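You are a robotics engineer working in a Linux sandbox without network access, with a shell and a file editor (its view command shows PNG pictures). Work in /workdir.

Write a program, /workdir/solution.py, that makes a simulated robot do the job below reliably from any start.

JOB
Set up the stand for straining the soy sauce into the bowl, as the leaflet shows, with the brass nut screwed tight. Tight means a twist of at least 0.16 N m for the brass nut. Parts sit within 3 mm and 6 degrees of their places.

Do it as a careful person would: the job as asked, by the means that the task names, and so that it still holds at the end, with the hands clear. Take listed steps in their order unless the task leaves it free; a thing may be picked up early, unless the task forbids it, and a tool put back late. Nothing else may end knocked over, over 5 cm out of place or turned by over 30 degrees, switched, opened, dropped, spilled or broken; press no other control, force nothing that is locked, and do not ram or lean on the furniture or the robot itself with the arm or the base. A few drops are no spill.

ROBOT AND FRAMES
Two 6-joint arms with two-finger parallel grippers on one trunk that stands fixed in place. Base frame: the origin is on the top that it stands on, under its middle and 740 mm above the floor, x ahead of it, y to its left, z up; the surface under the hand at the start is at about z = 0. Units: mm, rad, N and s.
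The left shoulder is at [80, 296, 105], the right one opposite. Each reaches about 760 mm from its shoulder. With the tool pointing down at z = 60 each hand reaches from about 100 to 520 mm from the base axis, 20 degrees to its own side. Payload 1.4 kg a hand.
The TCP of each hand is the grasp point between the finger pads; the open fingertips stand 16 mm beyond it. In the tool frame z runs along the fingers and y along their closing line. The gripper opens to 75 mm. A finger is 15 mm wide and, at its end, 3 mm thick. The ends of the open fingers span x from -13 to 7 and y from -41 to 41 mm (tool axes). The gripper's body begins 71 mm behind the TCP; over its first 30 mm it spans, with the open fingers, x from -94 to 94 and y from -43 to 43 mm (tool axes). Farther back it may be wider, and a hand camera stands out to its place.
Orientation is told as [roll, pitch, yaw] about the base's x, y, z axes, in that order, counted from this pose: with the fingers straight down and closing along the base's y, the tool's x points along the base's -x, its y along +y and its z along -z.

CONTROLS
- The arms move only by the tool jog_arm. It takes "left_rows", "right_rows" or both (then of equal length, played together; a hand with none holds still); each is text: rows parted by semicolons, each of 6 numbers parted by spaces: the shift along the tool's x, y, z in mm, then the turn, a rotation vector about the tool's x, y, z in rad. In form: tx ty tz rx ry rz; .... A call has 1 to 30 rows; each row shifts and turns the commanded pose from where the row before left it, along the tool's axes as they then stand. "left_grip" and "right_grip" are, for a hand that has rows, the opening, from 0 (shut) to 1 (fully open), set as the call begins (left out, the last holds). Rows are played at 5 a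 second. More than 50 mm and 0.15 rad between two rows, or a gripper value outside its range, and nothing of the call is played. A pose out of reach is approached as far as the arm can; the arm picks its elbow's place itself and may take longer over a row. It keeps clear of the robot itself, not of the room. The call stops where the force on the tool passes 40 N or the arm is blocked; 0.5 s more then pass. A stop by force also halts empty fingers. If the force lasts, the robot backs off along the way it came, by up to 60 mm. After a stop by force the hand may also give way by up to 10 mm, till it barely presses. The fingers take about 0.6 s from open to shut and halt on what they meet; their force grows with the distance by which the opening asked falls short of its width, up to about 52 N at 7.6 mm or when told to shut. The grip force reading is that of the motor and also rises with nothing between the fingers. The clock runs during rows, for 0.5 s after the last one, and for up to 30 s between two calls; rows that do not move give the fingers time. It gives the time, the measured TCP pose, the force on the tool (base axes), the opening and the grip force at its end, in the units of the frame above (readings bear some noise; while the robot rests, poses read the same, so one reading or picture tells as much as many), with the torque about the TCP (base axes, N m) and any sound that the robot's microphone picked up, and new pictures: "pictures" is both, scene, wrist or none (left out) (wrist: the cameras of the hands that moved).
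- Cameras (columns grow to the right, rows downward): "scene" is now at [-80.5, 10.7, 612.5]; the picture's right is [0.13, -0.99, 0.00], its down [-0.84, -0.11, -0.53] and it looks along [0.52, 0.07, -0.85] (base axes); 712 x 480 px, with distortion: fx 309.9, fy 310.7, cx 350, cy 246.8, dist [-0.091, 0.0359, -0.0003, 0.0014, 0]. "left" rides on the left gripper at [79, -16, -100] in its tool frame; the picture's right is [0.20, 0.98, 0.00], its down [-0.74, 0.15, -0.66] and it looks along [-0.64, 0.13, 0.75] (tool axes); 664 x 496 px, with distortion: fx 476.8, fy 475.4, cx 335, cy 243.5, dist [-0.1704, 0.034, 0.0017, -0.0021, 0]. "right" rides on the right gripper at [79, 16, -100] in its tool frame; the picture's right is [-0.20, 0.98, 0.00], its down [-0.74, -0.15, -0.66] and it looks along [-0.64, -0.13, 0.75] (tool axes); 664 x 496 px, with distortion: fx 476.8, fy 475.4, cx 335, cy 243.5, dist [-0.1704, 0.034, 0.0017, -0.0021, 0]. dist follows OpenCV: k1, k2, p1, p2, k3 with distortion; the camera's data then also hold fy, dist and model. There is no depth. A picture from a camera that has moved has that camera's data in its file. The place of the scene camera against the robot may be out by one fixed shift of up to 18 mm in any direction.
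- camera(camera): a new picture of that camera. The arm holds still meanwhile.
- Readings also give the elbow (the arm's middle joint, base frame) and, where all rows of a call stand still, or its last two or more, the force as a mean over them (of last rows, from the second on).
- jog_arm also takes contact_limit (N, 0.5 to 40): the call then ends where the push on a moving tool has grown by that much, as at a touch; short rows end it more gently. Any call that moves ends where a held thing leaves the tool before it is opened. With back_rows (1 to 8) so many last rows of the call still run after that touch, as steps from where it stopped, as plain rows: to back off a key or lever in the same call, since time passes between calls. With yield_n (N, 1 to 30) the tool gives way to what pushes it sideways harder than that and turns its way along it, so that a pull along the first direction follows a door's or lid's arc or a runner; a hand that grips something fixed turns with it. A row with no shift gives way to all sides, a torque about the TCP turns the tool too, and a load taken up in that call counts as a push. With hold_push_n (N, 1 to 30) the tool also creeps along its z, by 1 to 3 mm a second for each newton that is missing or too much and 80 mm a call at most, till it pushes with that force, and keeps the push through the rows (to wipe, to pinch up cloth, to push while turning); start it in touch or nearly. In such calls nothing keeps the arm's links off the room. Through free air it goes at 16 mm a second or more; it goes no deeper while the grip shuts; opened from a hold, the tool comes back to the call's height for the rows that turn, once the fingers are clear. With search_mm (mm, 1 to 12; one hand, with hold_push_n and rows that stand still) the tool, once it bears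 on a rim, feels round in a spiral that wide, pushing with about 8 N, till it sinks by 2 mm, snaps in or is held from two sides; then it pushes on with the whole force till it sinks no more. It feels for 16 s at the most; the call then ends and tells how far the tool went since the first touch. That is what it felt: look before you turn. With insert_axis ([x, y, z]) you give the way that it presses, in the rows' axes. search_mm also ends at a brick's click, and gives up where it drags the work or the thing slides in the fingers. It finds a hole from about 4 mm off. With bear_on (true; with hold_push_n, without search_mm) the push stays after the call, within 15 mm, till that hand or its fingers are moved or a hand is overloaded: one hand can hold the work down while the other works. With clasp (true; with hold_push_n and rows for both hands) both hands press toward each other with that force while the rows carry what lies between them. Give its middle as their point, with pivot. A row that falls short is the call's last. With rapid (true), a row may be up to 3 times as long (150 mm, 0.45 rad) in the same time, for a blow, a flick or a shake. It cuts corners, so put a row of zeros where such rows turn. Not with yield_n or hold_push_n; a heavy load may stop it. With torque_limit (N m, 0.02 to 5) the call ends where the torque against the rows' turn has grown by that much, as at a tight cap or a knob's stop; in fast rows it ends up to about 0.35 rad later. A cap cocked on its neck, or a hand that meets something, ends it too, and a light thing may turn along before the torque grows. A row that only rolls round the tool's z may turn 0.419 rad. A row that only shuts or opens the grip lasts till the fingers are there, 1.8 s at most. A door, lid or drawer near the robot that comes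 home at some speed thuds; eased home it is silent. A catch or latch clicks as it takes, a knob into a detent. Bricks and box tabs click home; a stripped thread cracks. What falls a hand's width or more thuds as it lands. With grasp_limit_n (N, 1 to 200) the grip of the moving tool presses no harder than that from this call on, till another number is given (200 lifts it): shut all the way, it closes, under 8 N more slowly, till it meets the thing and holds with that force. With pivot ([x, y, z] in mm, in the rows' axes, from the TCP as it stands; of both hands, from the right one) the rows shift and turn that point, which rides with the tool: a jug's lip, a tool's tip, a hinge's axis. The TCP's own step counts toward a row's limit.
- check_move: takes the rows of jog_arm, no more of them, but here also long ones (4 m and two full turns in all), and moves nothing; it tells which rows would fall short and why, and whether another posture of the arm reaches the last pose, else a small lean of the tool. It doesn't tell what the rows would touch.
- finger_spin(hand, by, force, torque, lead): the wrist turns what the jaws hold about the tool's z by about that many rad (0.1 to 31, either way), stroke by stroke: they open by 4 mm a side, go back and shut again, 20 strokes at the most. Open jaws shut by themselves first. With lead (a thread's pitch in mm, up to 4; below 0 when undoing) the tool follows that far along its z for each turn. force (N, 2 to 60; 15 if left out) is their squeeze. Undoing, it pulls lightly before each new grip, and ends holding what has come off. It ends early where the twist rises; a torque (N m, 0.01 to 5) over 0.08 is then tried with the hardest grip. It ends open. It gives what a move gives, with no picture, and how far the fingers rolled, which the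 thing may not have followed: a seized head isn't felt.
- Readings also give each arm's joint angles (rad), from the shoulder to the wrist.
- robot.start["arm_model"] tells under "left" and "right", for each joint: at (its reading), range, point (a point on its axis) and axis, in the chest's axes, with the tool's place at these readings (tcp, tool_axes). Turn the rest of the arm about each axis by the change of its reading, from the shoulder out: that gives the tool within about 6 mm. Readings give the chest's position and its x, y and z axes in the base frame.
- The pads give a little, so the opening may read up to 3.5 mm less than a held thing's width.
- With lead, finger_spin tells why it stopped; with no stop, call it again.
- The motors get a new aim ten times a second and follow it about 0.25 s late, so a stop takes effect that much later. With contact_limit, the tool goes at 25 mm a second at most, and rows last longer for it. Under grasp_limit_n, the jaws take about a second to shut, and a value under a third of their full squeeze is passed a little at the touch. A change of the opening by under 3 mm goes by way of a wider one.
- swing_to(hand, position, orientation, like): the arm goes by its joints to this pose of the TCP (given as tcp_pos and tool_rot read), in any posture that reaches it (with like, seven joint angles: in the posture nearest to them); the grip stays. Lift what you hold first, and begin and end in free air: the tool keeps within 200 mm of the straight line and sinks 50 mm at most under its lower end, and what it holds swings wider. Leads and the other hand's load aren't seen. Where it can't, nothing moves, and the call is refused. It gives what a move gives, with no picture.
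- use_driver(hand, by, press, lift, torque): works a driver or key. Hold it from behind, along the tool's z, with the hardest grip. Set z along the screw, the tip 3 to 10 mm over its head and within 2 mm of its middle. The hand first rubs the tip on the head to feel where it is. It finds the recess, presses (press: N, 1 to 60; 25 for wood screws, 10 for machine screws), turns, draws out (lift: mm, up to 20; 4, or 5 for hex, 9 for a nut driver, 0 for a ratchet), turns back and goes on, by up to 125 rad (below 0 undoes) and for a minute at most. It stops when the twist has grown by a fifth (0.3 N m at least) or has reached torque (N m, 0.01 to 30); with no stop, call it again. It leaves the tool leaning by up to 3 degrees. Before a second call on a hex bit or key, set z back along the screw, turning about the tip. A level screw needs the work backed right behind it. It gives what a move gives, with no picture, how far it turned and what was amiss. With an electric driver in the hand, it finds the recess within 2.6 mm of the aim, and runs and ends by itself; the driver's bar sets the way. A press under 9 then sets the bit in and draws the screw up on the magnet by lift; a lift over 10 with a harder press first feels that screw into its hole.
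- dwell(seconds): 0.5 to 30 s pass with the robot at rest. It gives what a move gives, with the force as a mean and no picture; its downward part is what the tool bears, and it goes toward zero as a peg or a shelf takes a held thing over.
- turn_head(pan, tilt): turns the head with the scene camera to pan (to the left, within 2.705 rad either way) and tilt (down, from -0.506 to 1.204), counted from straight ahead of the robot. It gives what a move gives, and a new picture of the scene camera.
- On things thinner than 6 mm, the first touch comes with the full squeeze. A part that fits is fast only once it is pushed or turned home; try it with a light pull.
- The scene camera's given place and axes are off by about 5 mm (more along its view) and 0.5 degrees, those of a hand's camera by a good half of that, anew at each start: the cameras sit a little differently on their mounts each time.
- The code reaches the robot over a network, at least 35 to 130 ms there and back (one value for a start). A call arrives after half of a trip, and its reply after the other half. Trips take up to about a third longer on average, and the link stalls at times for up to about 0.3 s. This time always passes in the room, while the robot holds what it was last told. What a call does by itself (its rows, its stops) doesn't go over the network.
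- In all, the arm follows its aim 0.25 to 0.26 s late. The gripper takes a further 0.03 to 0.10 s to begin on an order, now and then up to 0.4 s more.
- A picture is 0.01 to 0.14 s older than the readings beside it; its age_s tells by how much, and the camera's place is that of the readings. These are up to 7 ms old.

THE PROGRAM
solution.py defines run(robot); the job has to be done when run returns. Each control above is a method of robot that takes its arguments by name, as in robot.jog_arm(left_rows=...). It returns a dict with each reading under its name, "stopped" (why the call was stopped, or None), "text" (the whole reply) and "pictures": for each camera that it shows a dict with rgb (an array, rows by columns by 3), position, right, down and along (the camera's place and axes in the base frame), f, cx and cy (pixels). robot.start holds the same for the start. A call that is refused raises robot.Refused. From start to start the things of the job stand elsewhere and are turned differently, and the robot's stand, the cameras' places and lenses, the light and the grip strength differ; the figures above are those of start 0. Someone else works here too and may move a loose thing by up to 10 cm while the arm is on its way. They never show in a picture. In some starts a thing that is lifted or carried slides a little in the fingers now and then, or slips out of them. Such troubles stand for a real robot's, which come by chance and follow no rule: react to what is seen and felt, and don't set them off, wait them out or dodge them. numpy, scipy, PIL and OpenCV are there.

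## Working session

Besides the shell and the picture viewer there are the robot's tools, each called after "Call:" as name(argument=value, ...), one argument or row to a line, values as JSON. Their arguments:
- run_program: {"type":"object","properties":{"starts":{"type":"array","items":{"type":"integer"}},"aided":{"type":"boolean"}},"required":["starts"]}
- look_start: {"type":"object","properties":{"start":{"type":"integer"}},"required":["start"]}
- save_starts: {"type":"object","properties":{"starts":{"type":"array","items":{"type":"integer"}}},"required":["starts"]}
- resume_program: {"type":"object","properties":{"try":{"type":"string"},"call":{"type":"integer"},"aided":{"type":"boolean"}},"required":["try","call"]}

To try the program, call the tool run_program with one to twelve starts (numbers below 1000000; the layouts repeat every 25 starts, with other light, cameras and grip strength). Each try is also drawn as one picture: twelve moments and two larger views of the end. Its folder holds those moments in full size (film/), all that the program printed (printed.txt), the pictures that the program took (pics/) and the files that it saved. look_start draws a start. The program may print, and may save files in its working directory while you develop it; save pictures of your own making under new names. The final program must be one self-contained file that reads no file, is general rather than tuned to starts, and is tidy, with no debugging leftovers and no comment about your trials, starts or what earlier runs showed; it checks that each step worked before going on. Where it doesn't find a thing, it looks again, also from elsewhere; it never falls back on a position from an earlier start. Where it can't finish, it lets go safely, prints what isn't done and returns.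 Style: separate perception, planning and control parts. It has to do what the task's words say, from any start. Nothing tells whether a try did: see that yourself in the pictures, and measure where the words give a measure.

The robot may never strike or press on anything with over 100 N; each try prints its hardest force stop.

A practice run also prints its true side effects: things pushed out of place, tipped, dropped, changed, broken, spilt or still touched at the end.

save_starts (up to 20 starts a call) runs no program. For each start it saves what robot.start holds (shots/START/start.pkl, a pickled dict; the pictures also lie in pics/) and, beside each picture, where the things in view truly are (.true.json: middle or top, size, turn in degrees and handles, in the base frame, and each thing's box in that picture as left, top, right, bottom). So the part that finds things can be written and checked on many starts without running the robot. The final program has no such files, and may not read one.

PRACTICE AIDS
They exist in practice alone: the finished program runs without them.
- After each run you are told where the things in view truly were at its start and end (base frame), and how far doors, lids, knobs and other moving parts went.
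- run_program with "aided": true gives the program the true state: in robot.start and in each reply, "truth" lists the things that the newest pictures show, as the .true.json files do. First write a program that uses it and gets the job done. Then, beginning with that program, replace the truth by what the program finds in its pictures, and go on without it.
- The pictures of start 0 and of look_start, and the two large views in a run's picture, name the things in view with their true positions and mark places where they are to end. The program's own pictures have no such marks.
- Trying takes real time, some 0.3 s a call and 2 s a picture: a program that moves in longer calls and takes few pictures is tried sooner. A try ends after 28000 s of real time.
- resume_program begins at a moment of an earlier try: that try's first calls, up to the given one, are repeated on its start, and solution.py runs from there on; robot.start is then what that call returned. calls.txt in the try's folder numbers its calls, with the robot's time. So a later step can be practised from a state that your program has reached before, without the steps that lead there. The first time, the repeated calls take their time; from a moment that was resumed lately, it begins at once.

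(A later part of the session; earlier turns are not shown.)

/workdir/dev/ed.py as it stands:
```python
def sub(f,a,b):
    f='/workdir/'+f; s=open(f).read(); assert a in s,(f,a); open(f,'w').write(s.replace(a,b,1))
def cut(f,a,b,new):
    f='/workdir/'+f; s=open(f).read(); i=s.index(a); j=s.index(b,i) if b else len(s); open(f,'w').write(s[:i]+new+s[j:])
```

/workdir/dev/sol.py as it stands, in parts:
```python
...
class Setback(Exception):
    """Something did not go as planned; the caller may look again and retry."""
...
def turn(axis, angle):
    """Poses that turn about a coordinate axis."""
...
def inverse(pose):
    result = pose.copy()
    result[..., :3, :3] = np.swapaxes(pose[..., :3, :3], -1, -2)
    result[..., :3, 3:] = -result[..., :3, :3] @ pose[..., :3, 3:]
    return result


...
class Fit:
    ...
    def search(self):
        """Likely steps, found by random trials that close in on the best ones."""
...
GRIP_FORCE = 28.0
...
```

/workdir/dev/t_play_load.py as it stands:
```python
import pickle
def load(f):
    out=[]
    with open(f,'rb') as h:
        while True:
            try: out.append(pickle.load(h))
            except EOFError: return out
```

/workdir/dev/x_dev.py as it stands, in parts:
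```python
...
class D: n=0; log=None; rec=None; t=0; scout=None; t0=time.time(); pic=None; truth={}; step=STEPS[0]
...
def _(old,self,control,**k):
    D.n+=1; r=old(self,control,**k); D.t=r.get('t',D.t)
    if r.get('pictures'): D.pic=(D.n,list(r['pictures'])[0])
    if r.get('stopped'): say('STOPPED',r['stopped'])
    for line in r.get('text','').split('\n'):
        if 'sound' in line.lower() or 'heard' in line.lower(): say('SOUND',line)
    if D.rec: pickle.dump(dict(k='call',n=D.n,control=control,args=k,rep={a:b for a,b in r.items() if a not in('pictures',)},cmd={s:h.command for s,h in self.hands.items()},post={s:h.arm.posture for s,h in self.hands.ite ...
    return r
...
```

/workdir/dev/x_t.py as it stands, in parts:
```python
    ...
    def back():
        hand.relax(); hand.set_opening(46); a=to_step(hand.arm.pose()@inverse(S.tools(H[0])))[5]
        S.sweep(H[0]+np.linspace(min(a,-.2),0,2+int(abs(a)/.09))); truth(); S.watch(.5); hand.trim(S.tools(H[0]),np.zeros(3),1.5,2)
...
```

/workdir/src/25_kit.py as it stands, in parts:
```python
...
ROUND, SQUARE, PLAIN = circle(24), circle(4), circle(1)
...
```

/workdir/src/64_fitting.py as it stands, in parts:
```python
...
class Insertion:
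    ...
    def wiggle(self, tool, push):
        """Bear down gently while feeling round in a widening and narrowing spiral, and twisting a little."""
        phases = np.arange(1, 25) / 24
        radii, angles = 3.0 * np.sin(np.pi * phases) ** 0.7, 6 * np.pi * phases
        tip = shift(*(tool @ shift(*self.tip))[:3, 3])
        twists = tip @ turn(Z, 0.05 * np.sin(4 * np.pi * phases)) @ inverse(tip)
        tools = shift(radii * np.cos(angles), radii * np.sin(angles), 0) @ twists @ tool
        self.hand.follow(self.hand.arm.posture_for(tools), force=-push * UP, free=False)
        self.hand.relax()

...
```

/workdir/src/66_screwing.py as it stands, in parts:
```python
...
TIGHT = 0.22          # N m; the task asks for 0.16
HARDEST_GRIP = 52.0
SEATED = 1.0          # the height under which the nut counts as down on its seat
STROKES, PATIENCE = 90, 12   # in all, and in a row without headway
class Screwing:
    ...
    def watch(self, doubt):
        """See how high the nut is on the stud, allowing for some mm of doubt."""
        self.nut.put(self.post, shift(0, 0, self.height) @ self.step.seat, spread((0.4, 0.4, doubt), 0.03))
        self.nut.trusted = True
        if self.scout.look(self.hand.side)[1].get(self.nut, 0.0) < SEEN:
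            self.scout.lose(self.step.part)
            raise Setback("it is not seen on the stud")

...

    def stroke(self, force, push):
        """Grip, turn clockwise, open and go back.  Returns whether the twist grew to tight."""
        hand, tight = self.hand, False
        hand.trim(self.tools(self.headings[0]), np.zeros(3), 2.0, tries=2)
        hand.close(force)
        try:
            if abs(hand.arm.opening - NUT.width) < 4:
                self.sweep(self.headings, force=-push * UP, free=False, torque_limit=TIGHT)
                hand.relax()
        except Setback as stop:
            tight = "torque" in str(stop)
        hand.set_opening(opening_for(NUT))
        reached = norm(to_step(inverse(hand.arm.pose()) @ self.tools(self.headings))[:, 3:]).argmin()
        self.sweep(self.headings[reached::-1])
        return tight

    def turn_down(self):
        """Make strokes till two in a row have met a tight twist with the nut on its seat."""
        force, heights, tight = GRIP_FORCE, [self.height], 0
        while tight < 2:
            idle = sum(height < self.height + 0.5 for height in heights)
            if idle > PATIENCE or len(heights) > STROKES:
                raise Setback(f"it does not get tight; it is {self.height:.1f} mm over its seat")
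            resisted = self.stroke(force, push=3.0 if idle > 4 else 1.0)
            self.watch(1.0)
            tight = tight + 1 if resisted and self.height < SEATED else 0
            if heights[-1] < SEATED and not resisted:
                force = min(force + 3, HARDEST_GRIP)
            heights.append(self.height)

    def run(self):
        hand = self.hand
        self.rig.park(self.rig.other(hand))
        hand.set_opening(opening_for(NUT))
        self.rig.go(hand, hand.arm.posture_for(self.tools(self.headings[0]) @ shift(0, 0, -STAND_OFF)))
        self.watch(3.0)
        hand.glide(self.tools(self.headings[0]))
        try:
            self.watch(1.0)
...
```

```bash
cd /workdir; grep -v "  reg" runs/023_start0/log.txt | cut -c1-200 | awk '/DONE nut/{f=1} f' 
```

```text
[644 1238s] DONE nut real 1038s
[644 1238s] CHECKPOINT nut 644
[644 1238s] ===== cup
[645 1250s] travel left 2 [0.0, -0.6, 1.45, 0.7, 0.0, 0.0] short [-11.9   0.6   6.1  23.1   6.7  -4.3]
[646 1251s] opening right 75.0 -> 75.0 0.1
[648 1260s] travel right 3 [0.79, -0.03, 1.99, 1.18, -0.37, 1.59] short [  4.5   4.3 -10.7  17.8  17.9  22.5]
[650 1262s] glide right [  5.9  -5.4 -26. ] err [ -0.2  -0.9   0.7 -10.5  -9.9   8.8] F [-0.8, 1.9, 2.2] 75.0
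[650 1262s] trim 0 err [-0.2 -0.9  0.7] [-10.5  -9.9   8.8] bias [18.8  2.8 -1.3  7.2  3.2 21.5] f [0.94, 0.97, 0.74, 0.99, 0.98, 1.28]
[652 1265s] glide right [  6.   -4.7 -19.4] err [ 0.8 -0.2 -0.6 -7.6  0.8  1.5] F [-1.8, 1.9, 1.7] 75.0
[652 1265s] trim 0 err [ 0.8 -0.2 -0.6] [-7.6  0.8  1.5] bias [18.8  0.4  0.5  6.4  4.6 22.2] f [0.94, 0.93, 0.75, 1.0, 1.01, 1.27]
[653 1265s] trim 0 err [ 0.5 -0.2 -0.3] [-6.1  1.6  2.9] bias [18.8  0.4  0.5  6.4  4.6 22.2] f [0.94, 0.93, 0.75, 1.0, 1.01, 1.27]
[654 1267s] opening right 0.0 -> 57.2 24.8
[655 1269s] glide right [ 0.  0. 30.] err [-0.5 -0.8 -1.1 -2.6 -0.1  1. ] F [-1.0, 1.2, -4.2] 57.2
[656 1269s] RELOCATE cup False [0. 0. 0. 0. 0. 0.]
[656 1269s] hold cup True tcp [ 3.5  3.4 33.7] z [-0.28, -0.29, -0.92] | off [ 218.1  -45.9 -111.1] [-13.8  10.6] yaw 3127
[656 1269s] SETDOWN [ 386.  -212.5    8. ] tilt 0.00
[658 1282s] travel right 2 [0.15, 0.3, 1.69, 1.21, 0.46, -1.71] short [ -9.7  -9.7  20.7 -22.    4.1 -12.8]
[659 1282s] SLIP bowl
[659 1282s] RELOCATE cup False [-0.  0.  0.  0.  0.  0.]
[659 1282s] hold cup True tcp [ 3.5  3.5 33.8] z [-0.28, -0.29, -0.92] | off [ 280.1   59.8 -108.3] [-8.8 31.1] yaw -517
[660 1288s] glide right [  0.4  -2.3 -26.7] err [-0.   1.3  2.  -3.9  5.9  6.6] F [0.0, 1.1, 1.7] 57.2
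[660 1288s] trim 0 err [-0.   1.3  2. ] [-3.9  5.9  6.6] bias [ 11.   -6.3  16.8 -13.1   8.1  16.1] f [0.96, 0.84, 0.85, 1.06, 1.02, 1.27]
[661 1289s] glide right [ 0.  -1.3 -9.5] err [ 0.1  0.9  1.   2.8  3.8 -2.8] F [-0.4, 0.2, 3.3] 57.2
[663 1291s] opening right 75.0 -> 75.0 0.1
[664 1293s] glide right [  5.5 -19.5  45.7] err [ 4.4 -6.7  0.7 -6.2 -6.1  4.2] F [0.0, 1.0, -2.3] 75.0
[666 1295s] opening right 75.0 -> 75.0 0.0
[667 1300s] travel right 2 [0.21, -0.55, 2.65, 0.08, 0.09, -0.01] short [ 16.3 -10.1  10.    6.2 -18.4  15.8]
[669 1302s] glide right [ 20.5   9.  -18.5] err [-1.6 -0.1 -1.9  8.4  3.6 -5.1] F [-4.2, -2.4, -2.2] 75.0
[669 1302s] trim 0 err [-1.6 -0.1 -1.9] [ 8.4  3.6 -5.1] bias [18.9 -9.7  9.2  1.4 -9.6 15.7] f [1.1, 1.01, 0.86, 0.95, 1.01, 1.32]
[671 1304s] glide right [17.9  4.7 -9.1] err [-0.6 -0.7  0.4 -3.3 -2.1  1.2] F [-4.7, -2.2, 0.5] 75.0
[671 1304s] trim 0 err [-0.6 -0.7  0.4] [-3.3 -2.1  1.2] bias [19.4 -7.7  7.8  1.3 -9.8 17.8] f [1.11, 1.04, 0.88, 0.95, 1.01, 1.27]
[674 1307s] trim 2 err [-0.5  0.1 -0.3] [-4.   9.2  0.4] bias [19.4 -6.8  7.8 -2.6 -9.8 16. ] f [1.11, 1.04, 0.88, 0.91, 1.04, 1.22]
[675 1309s] opening right 0.0 -> 57.2 24.0
[676 1310s] glide right [ 0.  0. 30.] err [ 2.   0.3  2.4 -0.9 -7.7  1.4] F [0.0, -1.1, -4.1] 57.2
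[677 1310s] hold cup True tcp [ 6.  -5.9 44. ] z [-0.55, 0.57, -0.61] | off [ 283.3   65.9 -107.9] [-4.2 -7.9] yaw -485
[678 1316s] travel right 3 [0.99, 0.05, 1.58, 0.58, -0.15, 0.14] short [-14.9  10.8  -7.8   0.8   4.3 -11.1]
[679 1316s] hold cup True tcp [ 5.8 -5.5 44. ] z [-0.57, 0.55, -0.61] | off [-1.1 -5.8 41.5] [6.9 5.8] yaw -30
[680 1319s] opening left 75.0 -> 74.9 0.1
[681 1326s] travel left 2 [0.23, -0.26, 2.18, 1.12, -1.34, -1.58] short [  7.    4.7 -20.3  -0.5   5.1  25.4]
[681 1326s] aim left [325.6  70.4 174. ] dir [0.12, -0.57, -0.81] range 270
[682 1326s] SLIP cup
[682 1326s] SLIP nut
[682 1326s] hold cup True tcp [ 5.3 -5.2 45.2] z [-0.58, 0.57, -0.58] | off [ 1.2 -6.5 39. ] [-15.8  31.8] yaw -26
[683 1333s] travel left 2 [0.19, -0.99, 2.89, 0.02, -1.26, -1.2] short [  3.8   2.8  14.6 -25.  -11.4 -19.7]
[683 1333s] aim left [325.6  70.4 174. ] dir [0.93, -0.35, -0.1] range 275
[684 1333s] SLIP nut
[684 1333s] SLIP cup
[684 1333s] hold cup True tcp [ 5.8 -5.6 43.4] z [-0.56, 0.57, -0.6] | off [-0.2 -5.6 40.3] [ 6.  13.2] yaw -18
[684 1333s] LINEUP (0, 0)
[685 1338s] swoop err [ 0.3 -0.1 -0.1] [ 0.3 -9.5  4.6] bias [ 9.6  2.2 -0.9  6.2 -6.2 14. ] f [1.09, 0.98, 0.77, 0.88, 1.05, 1.12]
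[687 1338s] hold cup True tcp [ 5.5 -5.5 43.9] z [-0.56, 0.56, -0.61] | off [-0.7 -0.5 33.8] [  3.2 -17.1] yaw -2
[688 1345s] swoop err [-0.3  0.6  1. ] [ 2.6 -0.4  5.7] bias [10.   2.6  0.2  6.3 -9.7 15.6] f [1.08, 0.98, 0.77, 0.88, 1.03, 1.11]
[690 1345s] hold cup True tcp [ 5.5 -5.5 43.9] z [-0.56, 0.55, -0.61] | off [-0.6 -0.2 31.4] [ 3.  -5.1] yaw 8
[691 1351s] swoop err [ 0.3 -0.8 -0.2] [-1.9 -1.1 -0.6] bias [10.   2.6  0.2  6.3 -9.7 15.6] f [1.08, 0.98, 0.77, 0.88, 1.03, 1.11]
[693 1351s] hold cup True tcp [ 5.4 -5.4 44.1] z [-0.57, 0.56, -0.61] | off [ 0.9  0.2 18.2] [-4.7  5.5] yaw -2
[694 1357s] glide right [  0.1   0.6 -19.2] err [-0.  -0.5  2.1  4.  -2.5  0.3] F [2.8, 4.6, 2.3] 57.2
[696 1357s] hold cup True tcp [ 5.7 -5.6 44.1] z [-0.57, 0.56, -0.61] | off [0.4 0.8 1.2] [ 4.4 -1.1] yaw -2
[698 1363s] opening right 75.0 -> 75.0 0.1
[699 1364s] glide right [-28.8 -28.1  29.6] err [  4.2  -3.8   2.7   3.2 -12.2   0.9] F [3.5, 3.7, 1.2] 75.0
[701 1364s] seat cup True [  1.3   0.2  -0.  -13.9 -11.6 -10.1]
[701 1364s] DONE cup real 1296s
[701 1364s] CHECKPOINT cup 701
[701 1364s] ===== basket
[702 1374s] travel left 2 [0.0, -0.6, 1.45, 0.7, 0.0, 0.0] short [ 1.  -2.9 -6.3 -2.2 10.5  3. ]
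[703 1376s] opening right 67.8 -> 67.8 0.0
[704 1381s] travel right 3 [0.29, -0.63, 2.5, 1.08, -0.63, 1.28] short [36.7  3.9  1.4 29.   5.2 45.9]
[706 1383s] glide right [  5.8 -10.9 -24.7] err [  1.3  -0.7   0.3 -10.9  11.   12.2] F [-0.7, 2.7, 3.0] 67.8
[706 1383s] trim 0 err [ 1.3 -0.7  0.3] [-10.9  11.   12.2] bias [30.4  1.3  0.5 26.7  0.7 40.2] f [1.05, 0.86, 0.77, 0.92, 1.12, 1.23]
[708 1385s] glide right [  5.  -10.2 -15.8] err [1.  1.3 0.8 0.1 3.3 4. ] F [-0.6, 2.4, 2.6] 67.8
[712 1389s] trim 4 err [-0.1 -0.2  0.6] [ 3.9  1.1 -7.1] bias [ 31.7 -11.7   3.4  27.1   1.3  37.3] f [1.06, 0.81, 0.78, 0.97, 1.11, 1.23]
[713 1389s] trim 0 err [-0.7 -0.4  0.6] [ 9.1  1.5 -2.8] bias [ 31.7 -11.7   3.4  27.1   1.3  37.3] f [1.06, 0.81, 0.78, 0.97, 1.11, 1.23]
[714 1391s] opening right 0.0 -> 49.2 25.9
[715 1393s] glide right [ 0.  0. 30.] err [ 1.1  0.3  0.8 -1.4 -5.5 -3.6] F [0.3, -0.2, -2.9] 49.2
[716 1393s] hold basket True tcp [-3.1  5.1 38. ] z [0.35, -0.55, -0.76] | off [ 426.1  -83.7 -146.8] [ 8.9 -0.4] yaw 1528
[718 1402s] travel right 3 [0.95, 0.27, 1.15, 1.01, -0.04, 0.14] short [-28.6  19.2 -15.  -18.6  -6.1 -23.8]
[719 1402s] SLIP nut
[719 1402s] hold basket True tcp [-3.   4.8 37.9] z [0.34, -0.56, -0.76] | off [ -0.4 -15.9  29.7] [ 3.6 15.8] yaw -2872
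[720 1404s] opening left 75.0 -> 74.9 0.0
[721 1409s] travel left 3 [-1.31, -1.13, 2.66, 0.39, 0.72, -1.76] short [  4.3  -4.6  10.4  -3.3 -12.1  -2.9]
[721 1409s] aim left [325.9  69.8 192.7] dir [0.95, 0.16, -0.25] range 275
[722 1409s] hold basket True tcp [-3.1  5.2 37.8] z [0.34, -0.56, -0.75] | off [ -2.3 -15.7  30.5] [ 3.7 18.4] yaw -2867
[723 1414s] travel left 2 [0.19, -0.99, 2.82, 0.09, -1.25, -1.2] short [-1.1  4.3 -3.7  7.  -0.3 -1.3]
[723 1414s] aim left [325.9  69.8 192.7] dir [0.93, -0.35, -0.1] range 275
[724 1414s] hold basket True tcp [-3.1  5.3 37.7] z [0.34, -0.56, -0.76] | off [ -3.1 -15.8  30.9] [ 6.1 15.4] yaw -2861
[724 1414s] LINEUP (0, 0)
[725 1418s] swoop err [-4.9 -0.3  0.8] [-0.4  7.9  4.7] bias [10.6  1.5 -4.7 11.5 -5.1 19.7] f [0.84, 0.92, 0.81, 1.12, 1.08, 1.34]
[727 1418s] hold basket True tcp [-2.9  4.9 37.8] z [0.33, -0.56, -0.76] | off [-1.  -6.7 23.6] [-0.1  8.3] yaw -2872
[728 1424s] swoop err [-1.   0.4  0. ] [-4.3  0.8 -1.2] bias [ 8.4 -0.8 -0.4  7.2 -2.6 18.1] f [0.85, 0.94, 0.84, 1.13, 1.09, 1.34]
[730 1424s] hold basket True tcp [-2.9  4.8 37.8] z [0.33, -0.56, -0.76] | off [-0.4 -1.4 19. ] [-5.4  2.6] yaw -2882
[731 1431s] swoop err [-0.7 -0.1 -0.6] [-2.5  1.3  4. ] bias [ 7.9 -1.1 -0.5  6.4 -3.8 19.5] f [0.85, 0.94, 0.84, 1.13, 1.09, 1.34]
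[733 1431s] SLIP basket
[733 1431s] hold basket True tcp [-2.9  4.7 41.2] z [0.33, -0.56, -0.76] | off [-0.2 -0.9 15.2] [2.7 4.3] yaw -2873
[734 1438s] swoop err [-0.9 -0.2  1.2] [ 8.7 -2.4  2.1] bias [ 7.9 -1.1 -0.5  6.4 -3.8 19.5] f [0.85, 0.94, 0.84, 1.13, 1.09, 1.34]
[735 1438s] SLIP basket
[736 1438s] hold basket True tcp [-2.8  4.6 37.8] z [0.33, -0.56, -0.76] | off [ 0.4 -0.9 12.5] [ 3.8 -3.7] yaw -2880
[738 1448s] WIGGLE 0.8 [  0.1  -1.9  -6.9 -18.3  12.8  -3.5]
[739 1448s] SLIP cup
[740 1448s] hold basket True tcp [-2.8  4.6 37.9] z [0.34, -0.56, -0.76] | off [ 1.  -0.8  5.4] [-18.6  14.2] yaw -2841
[741 1454s] glide right [ 0.2  0.5 -6.5] err [  1.6  -0.9   1.8  10.1  -0.4 -10.3] F [4.0, 4.1, 3.9] 49.3
[742 1454s] SLIP cup
[743 1454s] SLIP upper arm
[743 1454s] hold basket True tcp [-2.9  4.7 37.9] z [0.34, -0.56, -0.76] | off [0.8 0.8 0.5] [5.6 4.4] yaw -2880
[745 1460s] opening right 67.8 -> 68.0 0.1
[746 1462s] glide right [-24.2 -22.7  37.4] err [ 3.2 -4.8 -2.3 -7.4 -4.  -9.2] F [1.4, -1.5, -4.5] 68.0
[748 1462s] seat basket True [ 0.7  0.5  0.6  6.2  1.6 -0. ]
[748 1462s] SLIP post
[748 1462s] DONE basket real 1475s
[748 1462s] CHECKPOINT basket 748
[749 1470s] travel left 2 [0.0, -0.6, 1.45, 0.7, 0.0, 0.0] short [-5.3 -1.7 -4.  -3.  11.7  0.7]
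[750 1473s] travel right 2 [0.0, -0.6, 1.45, 0.7, 0.0, 0.0] short [ 12.4 -11.9  12.   13.1 -21.    9.7]
```

```bash
cd /workdir; python3 - <<'E'
import re
t=[float(m.group(1)) for l in open('runs/023_start0/log.txt') if '  reg' in l for m in [re.search(r' ([\d.]+)s ',l[15:])] if m]
print(len(t),sum(t),max(t))
E
cat dev/ed.py; cat dev/show.py; cat dev/mkres.py; cat dev/x_r.py; cat build.py; tail -5 runs/023_start0/calls.txt | cut -c1-200
```

```text
98 124.8 3.0
def sub(f,a,b):
    f='/workdir/'+f; s=open(f).read(); assert a in s,(f,a); open(f,'w').write(s.replace(a,b,1))
def cut(f,a,b,new):
    f='/workdir/'+f; s=open(f).read(); i=s.index(a); j=s.index(b,i) if b else len(s); open(f,'w').write(s[:i]+new+s[j:])
from tru import *
from t_play_load import load
import sys,os
KK={**FURNITURE,**PART_KINDS}
def pic(run,n,name):
    f=f'{run}/pics/{n:03d}_{name}'; j=json.load(open(f+'.json')); j['rgb']=cv2.imread(f+'.png')[...,::-1].copy(); return j
def rundir(t): return glob.glob(f'/workdir/runs/{t}*')[0]
def picmap(run,R):
    calls=[(r['n'],r['args'].get('camera','scene')) for r in R if r['k']=='call' and r['control'] in('camera','turn_head')]
    files=sorted((int(os.path.basename(f).split('_')[0]),os.path.basename(f)[:-4].split('_')[1]) for f in glob.glob(run+'/pics/*.png')); 
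    return dict(zip(calls[::-1],files[::-1]))
if __name__=='__main__':
    run=rundir(sys.argv[1]); R=load(run+'/rec.pkl'); M=picmap(run,R); ims=[]; raw='raw' in sys.argv; zoom='zoom' in sys.argv
    for n in [int(a) for a in sys.argv[2:] if a.isdigit()]:
        key=[k for k in M if k[0]==n][0]; v=View(pic(run,*M[key])); rr=[r for r in R if r['k']=='reg' and r['pic'][0]==n]; sc=2 if zoom else 1
        im=cv2.resize(v.rgb[...,::-1],None,fx=sc,fy=sc,interpolation=cv2.INTER_CUBIC)
        if rr and not raw: im=overlay(v,rr[-1]['cam'],[(KK[k].solid,p) for k,p in rr[-1]['bodies']],sc)
        if zoom: im=im[140:640,330:1000].copy()
        cv2.putText(im,str(key),(5,20),0,.6,(0,255,255),2); ims.append(im)
    mont(ims,'/workdir/view/m1.png',min(len(ims),2 if len(ims)<=4 else 3),1 if len(ims)<=4 else .8)
# python3 dev/mkres.py 017_start0 upper dev/x_n.py  -> solution.py resuming from that checkpoint
import sys,glob,base64,zlib,pickle,os
run=glob.glob(f'/workdir/runs/{sys.argv[1]}*')[0]; raw=open(f'{run}/ck_{sys.argv[2]}.pkl','rb').read()
open('/workdir/dev/x_ck.py','w').write(f'import base64,zlib\nCK=zlib.decompress(base64.b64decode({base64.b64encode(zlib.compress(raw))!r}))\n')
os.system('cd /workdir; python3 build.py dev/x_dev.py dev/x_ck.py '+' '.join(sys.argv[3:]))
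print('call',pickle.loads(raw)['n'])
def RUN(robot):
    A=restore(robot,CK); left=STEPS[FROM:]
    try:
        while left: A.complete(left[0]); left.pop(0)
    except Setback as s: print('Stopped',s)
    A.withdraw((left or STEPS)[0])
import glob,sys
src='\n\n'.join(open(f).read() for f in sorted(glob.glob('/workdir/src/*.py')))
open('/workdir/dev/sol.py','w').write(src)
if len(sys.argv)>1:
    if sys.argv[1]=='final': open('/workdir/solution.py','w').write(src)
    else: open('/workdir/solution.py','w').write(src+'\n\n'+'\n\n'.join(open(f).read() for f in sys.argv[1:]))
746 1461.6 s jog_arm
747 1461.7 s camera
748 1463.2 s camera
749 1469.6 s jog_arm
750 1473.2 s jog_arm
```

```bash
cd /workdir/dev; python3 - <<'E'
from ed import *
sub('src/66_screwing.py','SEATED = 1.0 ','SEATED = 1.5 ')
sub('src/66_screwing.py','def stroke(self, force, push):\n        """Grip, turn clockwise, open and go back.  Returns whether the twist grew to tight."""','def stroke(self, force, limit, push):\n        """Grip, turn clockwise, open and go back.  Returns whether the twist grew to a limit."""')
sub('src/66_screwing.py','hand, tight = self.hand, False','hand, resisted = self.hand, False')
sub('src/66_screwing.py','torque_limit=TIGHT)','torque_limit=limit)')
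sub('src/66_screwing.py','tight = "torque" in str(stop)','resisted = "torque" in str(stop)')
sub('src/66_screwing.py','        return tight\n','        return resisted\n')
cut('src/66_screwing.py','    def turn_down','    def run','''    def turn_down(self):
        """Make strokes till three have met a tight twist with the nut on its seat.

        A twist that is felt higher up comes from the joints' friction, and the limit is raised above it.
        On the seat, fingers that feel none have slid round the nut, and they grip harder.
        """
        force, limit, heights, tight = GRIP_FORCE, TIGHT, [self.height], 0
        while tight < 3:
            idle = sum(height < self.height + 0.5 for height in heights)
            if idle > PATIENCE or len(heights) > STROKES:
                raise Setback(f"it does not get tight; it is {self.height:.1f} mm over its seat")
            resisted = self.stroke(force, limit, push=3.0 if idle > 4 else 1.0)
            self.watch(1.0)
            if resisted and self.height < SEATED:
                tight += 1
            elif resisted:
                limit = min(limit + 0.02, 2 * TIGHT)
            elif heights[-1] < SEATED:
                force = min(force + 3, HARDEST_GRIP)
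            heights.append(self.height)

''')
sub('src/64_fitting.py','''        twists = tip @ turn(Z, 0.05 * np.sin(4 * np.pi * phases)) @ inverse(tip)
''','''        twist = 0.0 if self.part.kind.symmetry is ROUND else 0.05
        twists = tip @ turn(Z, twist * np.sin(4 * np.pi * phases)) @ inverse(tip)
''')
sub('dev/x_dev.py',"    D.n+=1; r=old","    D.n+=1\n    if D.n>1400: raise RuntimeError('too many calls')\n    r=old")
E
cd ..; python3 build.py dev/x_dev.py; python3 -c "import solution"
```

```text
(no output)
```

Call:
run_program(
  starts=[107,124,108,109,112,101],
)

```text
start 107: the program ran to its end; ended at 1460 s after 695 calls; force stops 0; side effects: none; picture: runs/024_start107/film.png
truly, at the start (base frame, mm): catch bowl middle [384.0, -162.0, 29.0], turned -109.0 degrees; square post middle [450.0, 235.0, 113.0], turned -90.0 degrees; ring arm middle [376.0, 560.0, 22.0], turned 122.0 degrees; steel funnel middle [263.0, -347.0, 20.0], turned 120.0 degrees; gauze disc middle [197.0, 78.0, 16.0], turned 66.0 degrees; red spacer middle [185.0, 168.0, 10.0], turned 108.0 degrees; ring arm middle [371.0, 336.0, 30.0], turned 1.0 degrees; strainer cup middle [144.0, -96.0, 22.0], turned -115.0 degrees; seed basket middle [225.0, -225.0, 23.0], turned 83.0 degrees; brass nut middle [259.0, 183.0, 13.0], turned 13.0 degrees; green board middle [365.0, 320.0, 17.0], turned -90.0 degrees; teal t-shirt middle [437.0, -435.0, 41.0]; blue board middle [365.0, -180.0, 16.0], turned -90.0 degrees; washing tub middle [445.0, -440.0, 35.0], turned 0.0 degrees; slate base middle [360.0, 70.0, 30.0], turned -90.0 degrees; straining stand leaflet middle [621.0, -114.0, 133.0], turned -90.0 degrees
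truly, at the end (base frame, mm): catch bowl middle [326.0, 69.0, 41.0], turned -94.0 degrees; square post middle [429.0, 70.0, 125.0], turned -90.0 degrees; ring arm middle [366.0, 70.0, 191.0], turned -90.0 degrees; steel funnel middle [324.0, 70.0, 89.0], turned -135.0 degrees; gauze disc middle [322.0, 70.0, 129.0], turned 102.0 degrees; red spacer middle [429.0, 70.0, 160.0], turned 90.0 degrees; ring arm middle [367.0, 70.0, 127.0], turned -90.0 degrees; strainer cup middle [325.0, 41.0, 170.0], turned -90.0 degrees; seed basket middle [325.0, 69.0, 194.0], turned 126.0 degrees; brass nut middle [428.0, 70.0, 223.0], turned 75.0 degrees
post: the left arm was stopped: stopped in row 6 (left hand): the held thing left the tool; the commanded pose is now the measured one
upper arm: it has moved too far in the fingers
nut: it is not where it was
end 695 calls 1460s real 1945s

start 124: the program ran to its end; ended at 813 s after 401 calls; force stops 0; side effects: none; picture: runs/024_start124/film.png
truly, at the start (base frame, mm): catch bowl middle [317.0, -359.0, 29.0], turned 129.0 degrees; square post middle [445.0, 136.0, 113.0], turned -90.0 degrees; ring arm middle [444.0, 396.0, 27.0], turned -179.0 degrees; steel funnel middle [470.0, -210.0, 47.0], turned 33.0 degrees; gauze disc middle [353.0, -180.0, 24.0], turned 84.0 degrees; red spacer middle [361.0, 375.0, 12.0], turned -16.0 degrees; ring arm middle [358.0, 216.0, 30.0], turned -90.0 degrees; strainer cup middle [280.0, -216.0, 30.0], turned 90.0 degrees; seed basket middle [127.0, -188.0, 17.0], turned -26.0 degrees; brass nut middle [270.0, 69.0, 15.0], turned -5.0 degrees; blue board middle [365.0, -280.0, 16.0], turned -90.0 degrees; green board middle [360.0, 221.0, 17.0],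 turned -90.0 degrees; blue straining cloth middle [591.0, 232.0, 15.0]; straining stand leaflet middle [626.0, -209.0, 133.0], turned -90.0 degrees; teal t-shirt middle [437.0, -535.0, 41.0]; washing tub middle [445.0, -540.0, 35.0], turned 0.0 degrees
truly, at the end (base frame, mm): catch bowl middle [326.0, -31.0, 41.0], turned -160.0 degrees; square post middle [429.0, -31.0, 125.0], turned -90.0 degrees; ring arm middle [367.0, -31.0, 127.0], turned -90.0 degrees; steel funnel middle [325.0, -32.0, 89.0], turned -67.0 degrees; gauze disc middle [325.0, -33.0, 129.0], turned 115.0 degrees; red spacer middle [429.0, -31.0, 160.0], turned -180.0 degrees; ring arm middle [366.0, -31.0, 191.0], turned -90.0 degrees; strainer cup middle [280.0, -217.0, 30.0], turned 90.0 degrees; seed basket middle [127.0, -188.0, 17.0], turned -26.0 degrees; brass nut middle [275.0, 128.0, 17.0], turned 1.0 degrees
nut: no way was found to hold it
nut: no way was found to hold it
nut: no way was found to hold it
nut: no way was found to hold it
nut: no way was found to hold it
nut: no way was found to hold it
nut: no way was found to hold it
Stopped: the nut could not be fitted.  Not done: nut, cup, basket.
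end 401 calls 813s real 2709s

start 108: the program ran to its end; ended at 1965 s after 916 calls; force stops 0; side effects: none; picture: runs/024_start108/film.png
truly, at the start (base frame, mm): catch bowl middle [420.0, -485.0, 29.0], turned -90.0 degrees; square post middle [450.0, -15.0, 113.0], turned -90.0 degrees; ring arm middle [295.0, 186.0, 30.0], turned -122.0 degrees; steel funnel middle [447.0, -333.0, 47.0], turned 135.0 degrees; gauze disc middle [351.0, -328.0, 24.0], turned 98.0 degrees; red spacer middle [192.0, 1.0, 10.0], turned 7.0 degrees; ring arm middle [363.0, 65.0, 30.0], turned -90.0 degrees; strainer cup middle [220.0, -465.0, 30.0], turned -137.0 degrees; seed basket middle [246.0, -595.0, 17.0], turned -58.0 degrees; brass nut middle [398.0, 1.0, 17.0], turned -75.0 degrees; slate base middle [360.0, -180.0, 30.0], turned -90.0 degrees; blue board middle [365.0, -430.0, 16.0], turned -90.0 degrees; straining stand leaflet middle [610.0, -364.0, 133.0], turned -89.0 degrees; white muslin middle [631.0, 277.0, 17.0]; green board middle [365.0, 70.0, 17.0], turned -90.0 degrees; blue straining cloth middle [591.0, 82.0, 15.0]
truly, at the end (base frame, mm): catch bowl middle [326.0, -181.0, 41.0], turned -28.0 degrees; square post middle [429.0, -180.0, 125.0], turned -90.0 degrees; ring arm middle [367.0, -180.0, 127.0], turned -90.0 degrees; steel funnel middle [326.0, -180.0, 89.0], turned 35.0 degrees; gauze disc middle [326.0, -180.0, 129.0], turned 121.0 degrees; red spacer middle [429.0, -180.0, 160.0], turned -90.0 degrees; ring arm middle [366.0, -180.0, 191.0], turned -90.0 degrees; strainer cup middle [323.0, -210.0, 170.0], turned -90.0 degrees; seed basket middle [323.0, -182.0, 194.0], turned 18.0 degrees; brass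 nut middle [428.0, -180.0, 223.0], turned -101.0 degrees
cup: it would not go onto its seat
end 916 calls 1964s real 3123s

start 109: the program ran to its end; ended at 1252 s after 606 calls; force stops 0; side effects: none; picture: runs/024_start109/film.png
truly, at the start (base frame, mm): catch bowl middle [437.0, -299.0, 29.0], turned -104.0 degrees; square post middle [450.0, 135.0, 113.0], turned -90.0 degrees; ring arm middle [365.0, 330.0, 30.0], turned -74.0 degrees; steel funnel middle [374.0, -169.0, 47.0], turned -157.0 degrees; gauze disc middle [160.0, -257.0, 16.0], turned -3.0 degrees; red spacer middle [250.0, 138.0, 18.0], turned -93.0 degrees; ring arm middle [363.0, 215.0, 30.0], turned -90.0 degrees; strainer cup middle [206.0, -153.0, 22.0], turned 2.0 degrees; seed basket middle [236.0, -403.0, 25.0], turned 27.0 degrees; brass nut middle [198.0, 92.0, 9.0], turned 79.0 degrees; blue board middle [365.0, -280.0, 16.0], turned -90.0 degrees; green board middle [365.0, 220.0, 17.0], turned -90.0 degrees; blue straining cloth middle [591.0, 232.0, 15.0]; straining stand leaflet middle [622.0, -215.0, 133.0], turned -89.0 degrees; teal t-shirt middle [437.0, -535.0, 41.0]; washing tub middle [445.0, -540.0, 35.0], turned 0.0 degrees
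truly, at the end (base frame, mm): catch bowl middle [326.0, -29.0, 41.0], turned -57.0 degrees; square post middle [429.0, -30.0, 125.0], turned -90.0 degrees; ring arm middle [366.0, -30.0, 191.0], turned -90.0 degrees; steel funnel middle [326.0, -29.0, 89.0], turned 101.0 degrees; gauze disc middle [326.0, -29.0, 129.0], turned 16.0 degrees; red spacer middle [428.0, -30.0, 160.0], turned 180.0 degrees; ring arm middle [367.0, -30.0, 127.0], turned -90.0 degrees; strainer cup middle [325.0, -58.0, 170.0], turned -91.0 degrees; seed basket middle [325.0, -28.0, 194.0], turned 135.0 degrees; brass nut middle [428.0, -30.0, 223.0], turned 126.0 degrees
end 606 calls 1252s real 1686s

start 112: the program ran to its end; ended at 2542 s after 1198 calls; force stops 0; side effects: none; picture: runs/024_start112/film.png
truly, at the start (base frame, mm): catch bowl middle [399.0, -358.0, 29.0], turned -4.0 degrees; square post middle [450.0, 135.0, 113.0], turned -90.0 degrees; ring arm middle [189.0, 169.0, 22.0], turned -2.0 degrees; steel funnel middle [455.0, -160.0, 47.0], turned 138.0 degrees; red spacer middle [372.0, 72.0, 13.0], turned 24.0 degrees; ring arm middle [363.0, 215.0, 30.0], turned -90.0 degrees; strainer cup middle [182.0, -264.0, 22.0], turned -19.0 degrees; seed basket middle [475.0, -260.0, 25.0], turned -57.0 degrees; brass nut middle [346.0, 317.0, 17.0], turned 4.0 degrees; blue board middle [365.0, -280.0, 16.0], turned -90.0 degrees; green board middle [365.0, 220.0, 17.0], turned -90.0 degrees; straining stand leaflet middle [620.0, -220.0, 133.0], turned -90.0 degrees; blue straining cloth middle [591.0, 232.0, 15.0]; teal t-shirt middle [437.0, -535.0, 41.0]; washing tub middle [445.0, -540.0, 35.0], turned 0.0 degrees; slate base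 middle [360.0, -30.0, 30.0], turned -90.0 degrees
truly, at the end (base frame, mm): catch bowl middle [326.0, -29.0, 41.0], turned 54.0 degrees; square post middle [429.0, -29.0, 125.0], turned -90.0 degrees; ring arm middle [366.0, -29.0, 191.0], turned -90.0 degrees; steel funnel middle [325.0, -29.0, 89.0], turned 157.0 degrees; gauze disc middle [326.0, -29.0, 129.0], turned -37.0 degrees; red spacer middle [429.0, -29.0, 160.0], turned 90.0 degrees; ring arm middle [367.0, -29.0, 127.0], turned -90.0 degrees; strainer cup middle [325.0, -58.0, 170.0], turned -90.0 degrees; seed basket middle [326.0, -29.0, 194.0], turned -23.0 degrees; brass nut middle [428.0, -29.0, 223.0], turned -47.0 degrees
cup: it would not go onto its seat
cup: it would not go onto its seat
end 1198 calls 2542s real 4097s

start 101: the program ran to its end; ended at 1503 s after 683 calls; force stops 0; side effects: none; picture: runs/024_start101/film.png
truly, at the start (base frame, mm): catch bowl middle [444.0, -259.0, 29.0], turned 75.0 degrees; square post middle [450.0, 235.0, 113.0], turned -90.0 degrees; ring arm middle [402.0, 458.0, 30.0], turned 128.0 degrees; steel funnel middle [459.0, -71.0, 47.0], turned -145.0 degrees; gauze disc middle [248.0, -290.0, 24.0], turned 37.0 degrees; red spacer middle [219.0, 100.0, 10.0], turned -72.0 degrees; ring arm middle [363.0, 315.0, 30.0], turned -90.0 degrees; strainer cup middle [196.0, -151.0, 22.0], turned -148.0 degrees; seed basket middle [469.0, -157.0, 25.0], turned -88.0 degrees; brass nut middle [397.0, 179.0, 12.0], turned 39.0 degrees; green board middle [365.0, 320.0, 17.0], turned -90.0 degrees; teal t-shirt middle [437.0, -435.0, 41.0]; blue board middle [369.0, -177.0, 16.0], turned -92.0 degrees; washing tub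 middle [445.0, -440.0, 35.0], turned 0.0 degrees; slate base middle [360.0, 70.0, 30.0], turned -90.0 degrees; straining stand leaflet middle [620.0, -120.0, 133.0], turned -90.0 degrees
truly, at the end (base frame, mm): catch bowl middle [327.0, 70.0, 41.0], turned 127.0 degrees; ring arm middle [366.0, 70.0, 191.0], turned -90.0 degrees; steel funnel middle [326.0, 69.0, 89.0], turned -116.0 degrees; gauze disc middle [325.0, 69.0, 129.0], turned 125.0 degrees; red spacer middle [429.0, 70.0, 160.0], turned 0.0 degrees; ring arm middle [367.0, 70.0, 127.0], turned -90.0 degrees; strainer cup middle [325.0, 40.0, 170.0], turned -91.0 degrees; seed basket middle [325.0, 69.0, 194.0], turned -15.0 degrees; brass nut middle [428.0, 70.0, 223.0], turned 108.0 degrees
bowl: it is not where it was
cup: it is not where it was
cup: it is not where it was
end 683 calls 1503s real 2056s
```

```bash
cd /workdir; grep -v "  reg" runs/024_start124/log.txt | cut -c1-200 | awk '/===== nut/{f=1} f' | head -60; grep -E "nut" runs/024_start124/log.txt | grep -v "  reg" | head -20
```

```text
[373 702s] ===== nut
[374 736s] travel left 2 [0.0, -0.6, 1.45, 0.7, 0.0, 0.0] short [ 3.1  0.6 -8.8  4.9 -4.1  5.8]
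[375 738s] opening right 47.4 -> 47.5 0.1
[376 744s] travel right 4 [1.05, 0.4, 1.53, 0.91, 0.11, -0.36] short [-10.7   2.   -3.5  -5.4  19.1   5.9]
[378 747s] glide right [  3.2   9.5 -28.7] err [-0.1 -1.  -0.6 -1.9 -5.4 -3.4] F [-0.1, 0.2, 2.8] 47.5
[378 747s] trim 0 err [-0.1 -1.  -0.6] [-1.9 -5.4 -3.4] bias [-0.5  4.8 -0.1 -4.2  4.4  0.9] f [1.14, 0.98, 0.99, 1.02, 0.93, 1.18]
[380 750s] glide right [  1.1   5.8 -18.7] err [-0.3 -0.8 -1.2  3.1  3.6 -6.9] F [0.7, 0.1, 2.7] 47.5
[380 750s] trim 0 err [-0.3 -0.8 -1.2] [ 3.1  3.6 -6.9] bias [ 0.3  5.2 -2.5 -1.6  3.3 -0.9] f [1.17, 0.99, 0.98, 1.0, 0.93, 1.16]
[385 754s] trim 4 err [ 0.4 -0.7  1. ] [ -0.5 -18.6   2.6] bias [ 0.3  4.8 -2.5 -0.4  4.6  3.5] f [1.17, 1.0, 0.98, 0.96, 0.94, 1.05]
[386 756s] opening right 0.0 -> 28.5 28.8
[387 758s] glide right [ 0.  0. 30.] err [ 1.1 -0.6 -0.1 -0.5 -2.1 -5.3] F [-0.6, -0.5, -5.0] 28.5
[388 758s] hold nut True tcp [-12.4  -0.2  15.9] z [0.97, 0.0, -0.23] | off [-157.8  109.4 -171.1] [ -94.8 -994.8] yaw 534
[388 758s] SETDOWN [274.5 129.5  13.1] tilt 0.61
[390 766s] travel right 3 [1.41, 0.87, 1.06, 1.24, -0.68, -1.38] short [ 0.8 -4.9 -3.   5.1 -3.3 -5.8]
[391 766s] hold nut True tcp [-13.   -0.3  16.7] z [0.97, -0.0, -0.24] | off [-154.6  160.6 -175.7] [ 562.9 -142.9] yaw -258
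[392 769s] glide right [ -1.1  -1.  -20.1] err [ 0.1 -1.9 -0.7 -6.4  0.1 -0.5] F [-0.1, 0.3, 2.8] 28.5
[392 769s] trim 0 err [ 0.1 -1.9 -0.7] [-6.4  0.1 -0.5] bias [ 1.9  2.3 -6.6  3.2  2.6 -0. ] f [1.16, 0.98, 0.93, 0.97, 0.95, 1.09]
[393 770s] glide right [-0.1  1.9 -6.8] err [ 0.2 -0.7  1.2 -5.4 -0.4 -0.2] F [0.3, 0.0, 2.0] 28.5
[395 772s] opening right 47.4 -> 47.6 0.1
[397 774s] SETBACK the right arm was stopped: a row fell short
[399 777s] travel right 2 [1.51, 0.41, 1.74, 0.67, -0.72, -1.19] short [ 2.  -4.1  5.4 -6.  -1.4  1.9]
[399 777s] aim right [273.5 129.3  18.3] dir [0.14, 0.56, -0.81] range 221
[400 777s] note nut [275.6 130.8  13.5] tilt 0.07
[400 777s] confirm nut 1.16 True
[400 777s] SETBACK no way was found to hold it
[400 777s] SETBACK no way was found to hold it
[400 777s] SETBACK no way was found to hold it
[400 777s] SETBACK no way was found to hold it
[400 777s] SETBACK no way was found to hold it
[400 777s] SETBACK no way was found to hold it
[400 777s] SETBACK no way was found to hold it
[400 777s] SETBACK the nut could not be fitted
[401 813s] travel right 3 [0.0, -0.6, 1.45, 0.7, 0.0, 0.0] short [-3.   5.1  2.8 -2.4  1.4  3.7]
[15 20s] note nut [278.9  73.8   8. ] tilt 3.06
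[35 88s] note nut [268.1  66.4  13.8] tilt 1.55
[35 88s] confirm nut 1.12 True
[373 702s] ===== nut
[388 758s] hold nut True tcp [-12.4  -0.2  15.9] z [0.97, 0.0, -0.23] | off [-157.8  109.4 -171.1] [ -94.8 -994.8] yaw 534
[391 766s] hold nut True tcp [-13.   -0.3  16.7] z [0.97, -0.0, -0.24] | off [-154.6  160.6 -175.7] [ 562.9 -142.9] yaw -258
[400 777s] note nut [275.6 130.8  13.5] tilt 0.07
[400 777s] confirm nut 1.16 True
[400 777s] SETBACK the nut could not be fitted
```

View /workdir/runs/024_start124/film.png

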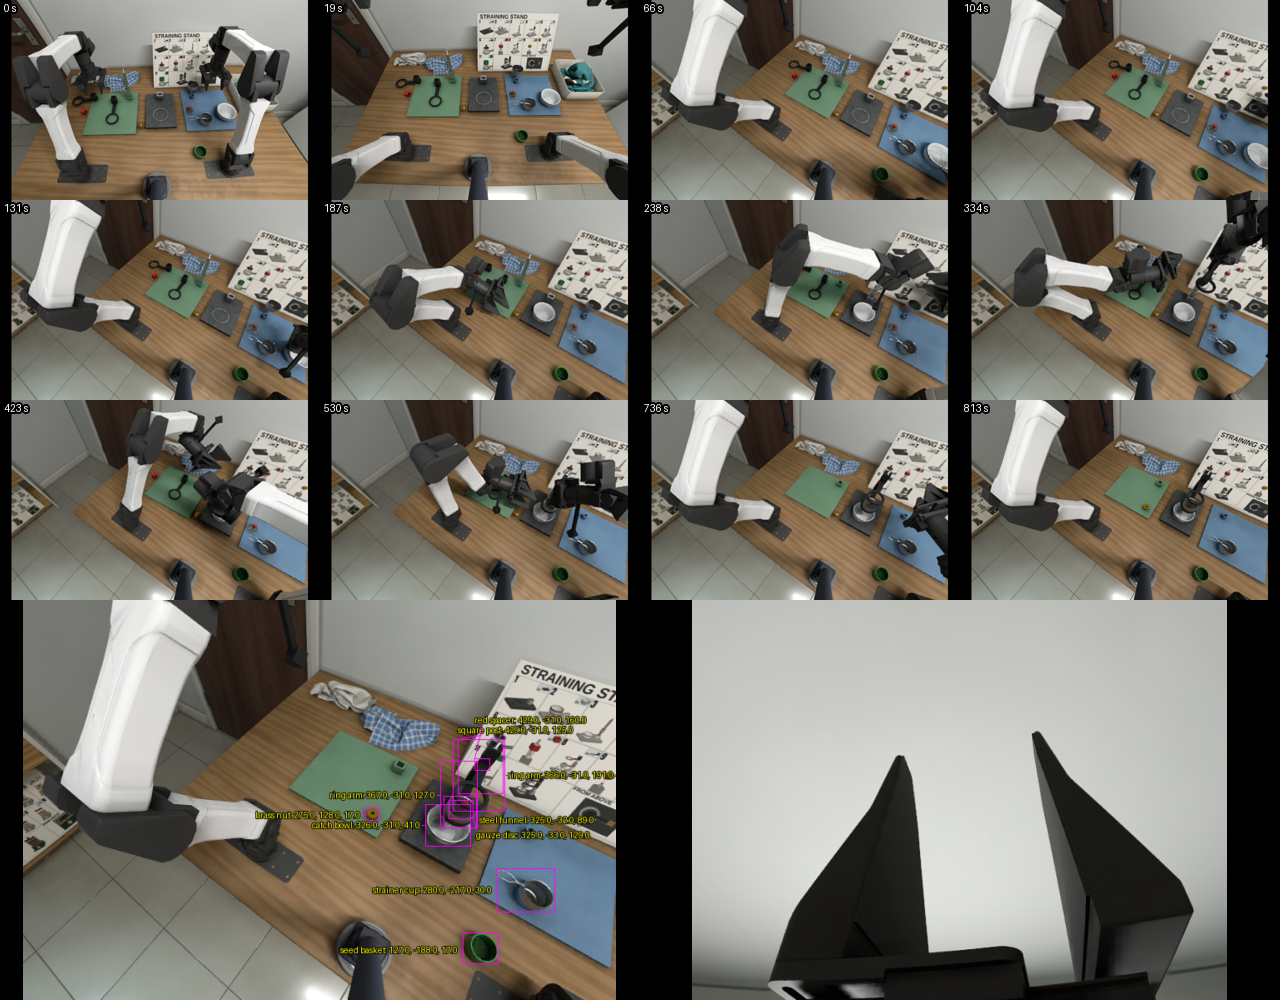

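```bash
cd /workdir/dev; grep -E "^\[(398|399|400) " ../runs/024_start124/log.txt | cut -c1-250; python3 show.py 024_start124 398 400 zoom
```

```text
[398 774s]   reg (398, 'right') [-0.4 -0.4  0.5 -0.4 -0.4  0.6] 0.5s base:0.62 green b:0.97 nut:0.48 
[399 777s] travel right 2 [1.51, 0.41, 1.74, 0.67, -0.72, -1.19] short [ 2.  -4.1  5.4 -6.  -1.4  1.9]
[399 777s] aim right [273.5 129.3  18.3] dir [0.14, 0.56, -0.81] range 221
[400 777s]   reg (400, 'right') [-0.3  0.1  0.  -0.8  0.8 -1.3] 0.1s base:0.69 green b:0.76 
[400 777s] note nut [275.6 130.8  13.5] tilt 0.07
[400 777s]   reg (400, 'right') [ 0.   0.  -0.1 -0.   0.  -0. ] 0.1s nut:0.67 
[400 777s] confirm nut 1.16 True
[400 777s] SETBACK no way was found to hold it
[400 777s] SETBACK no way was found to hold it
[400 777s] SETBACK no way was found to hold it
[400 777s] SETBACK no way was found to hold it
[400 777s] SETBACK no way was found to hold it
[400 777s] SETBACK no way was found to hold it
[400 777s] SETBACK no way was found to hold it
[400 777s] SETBACK the nut could not be fitted
```

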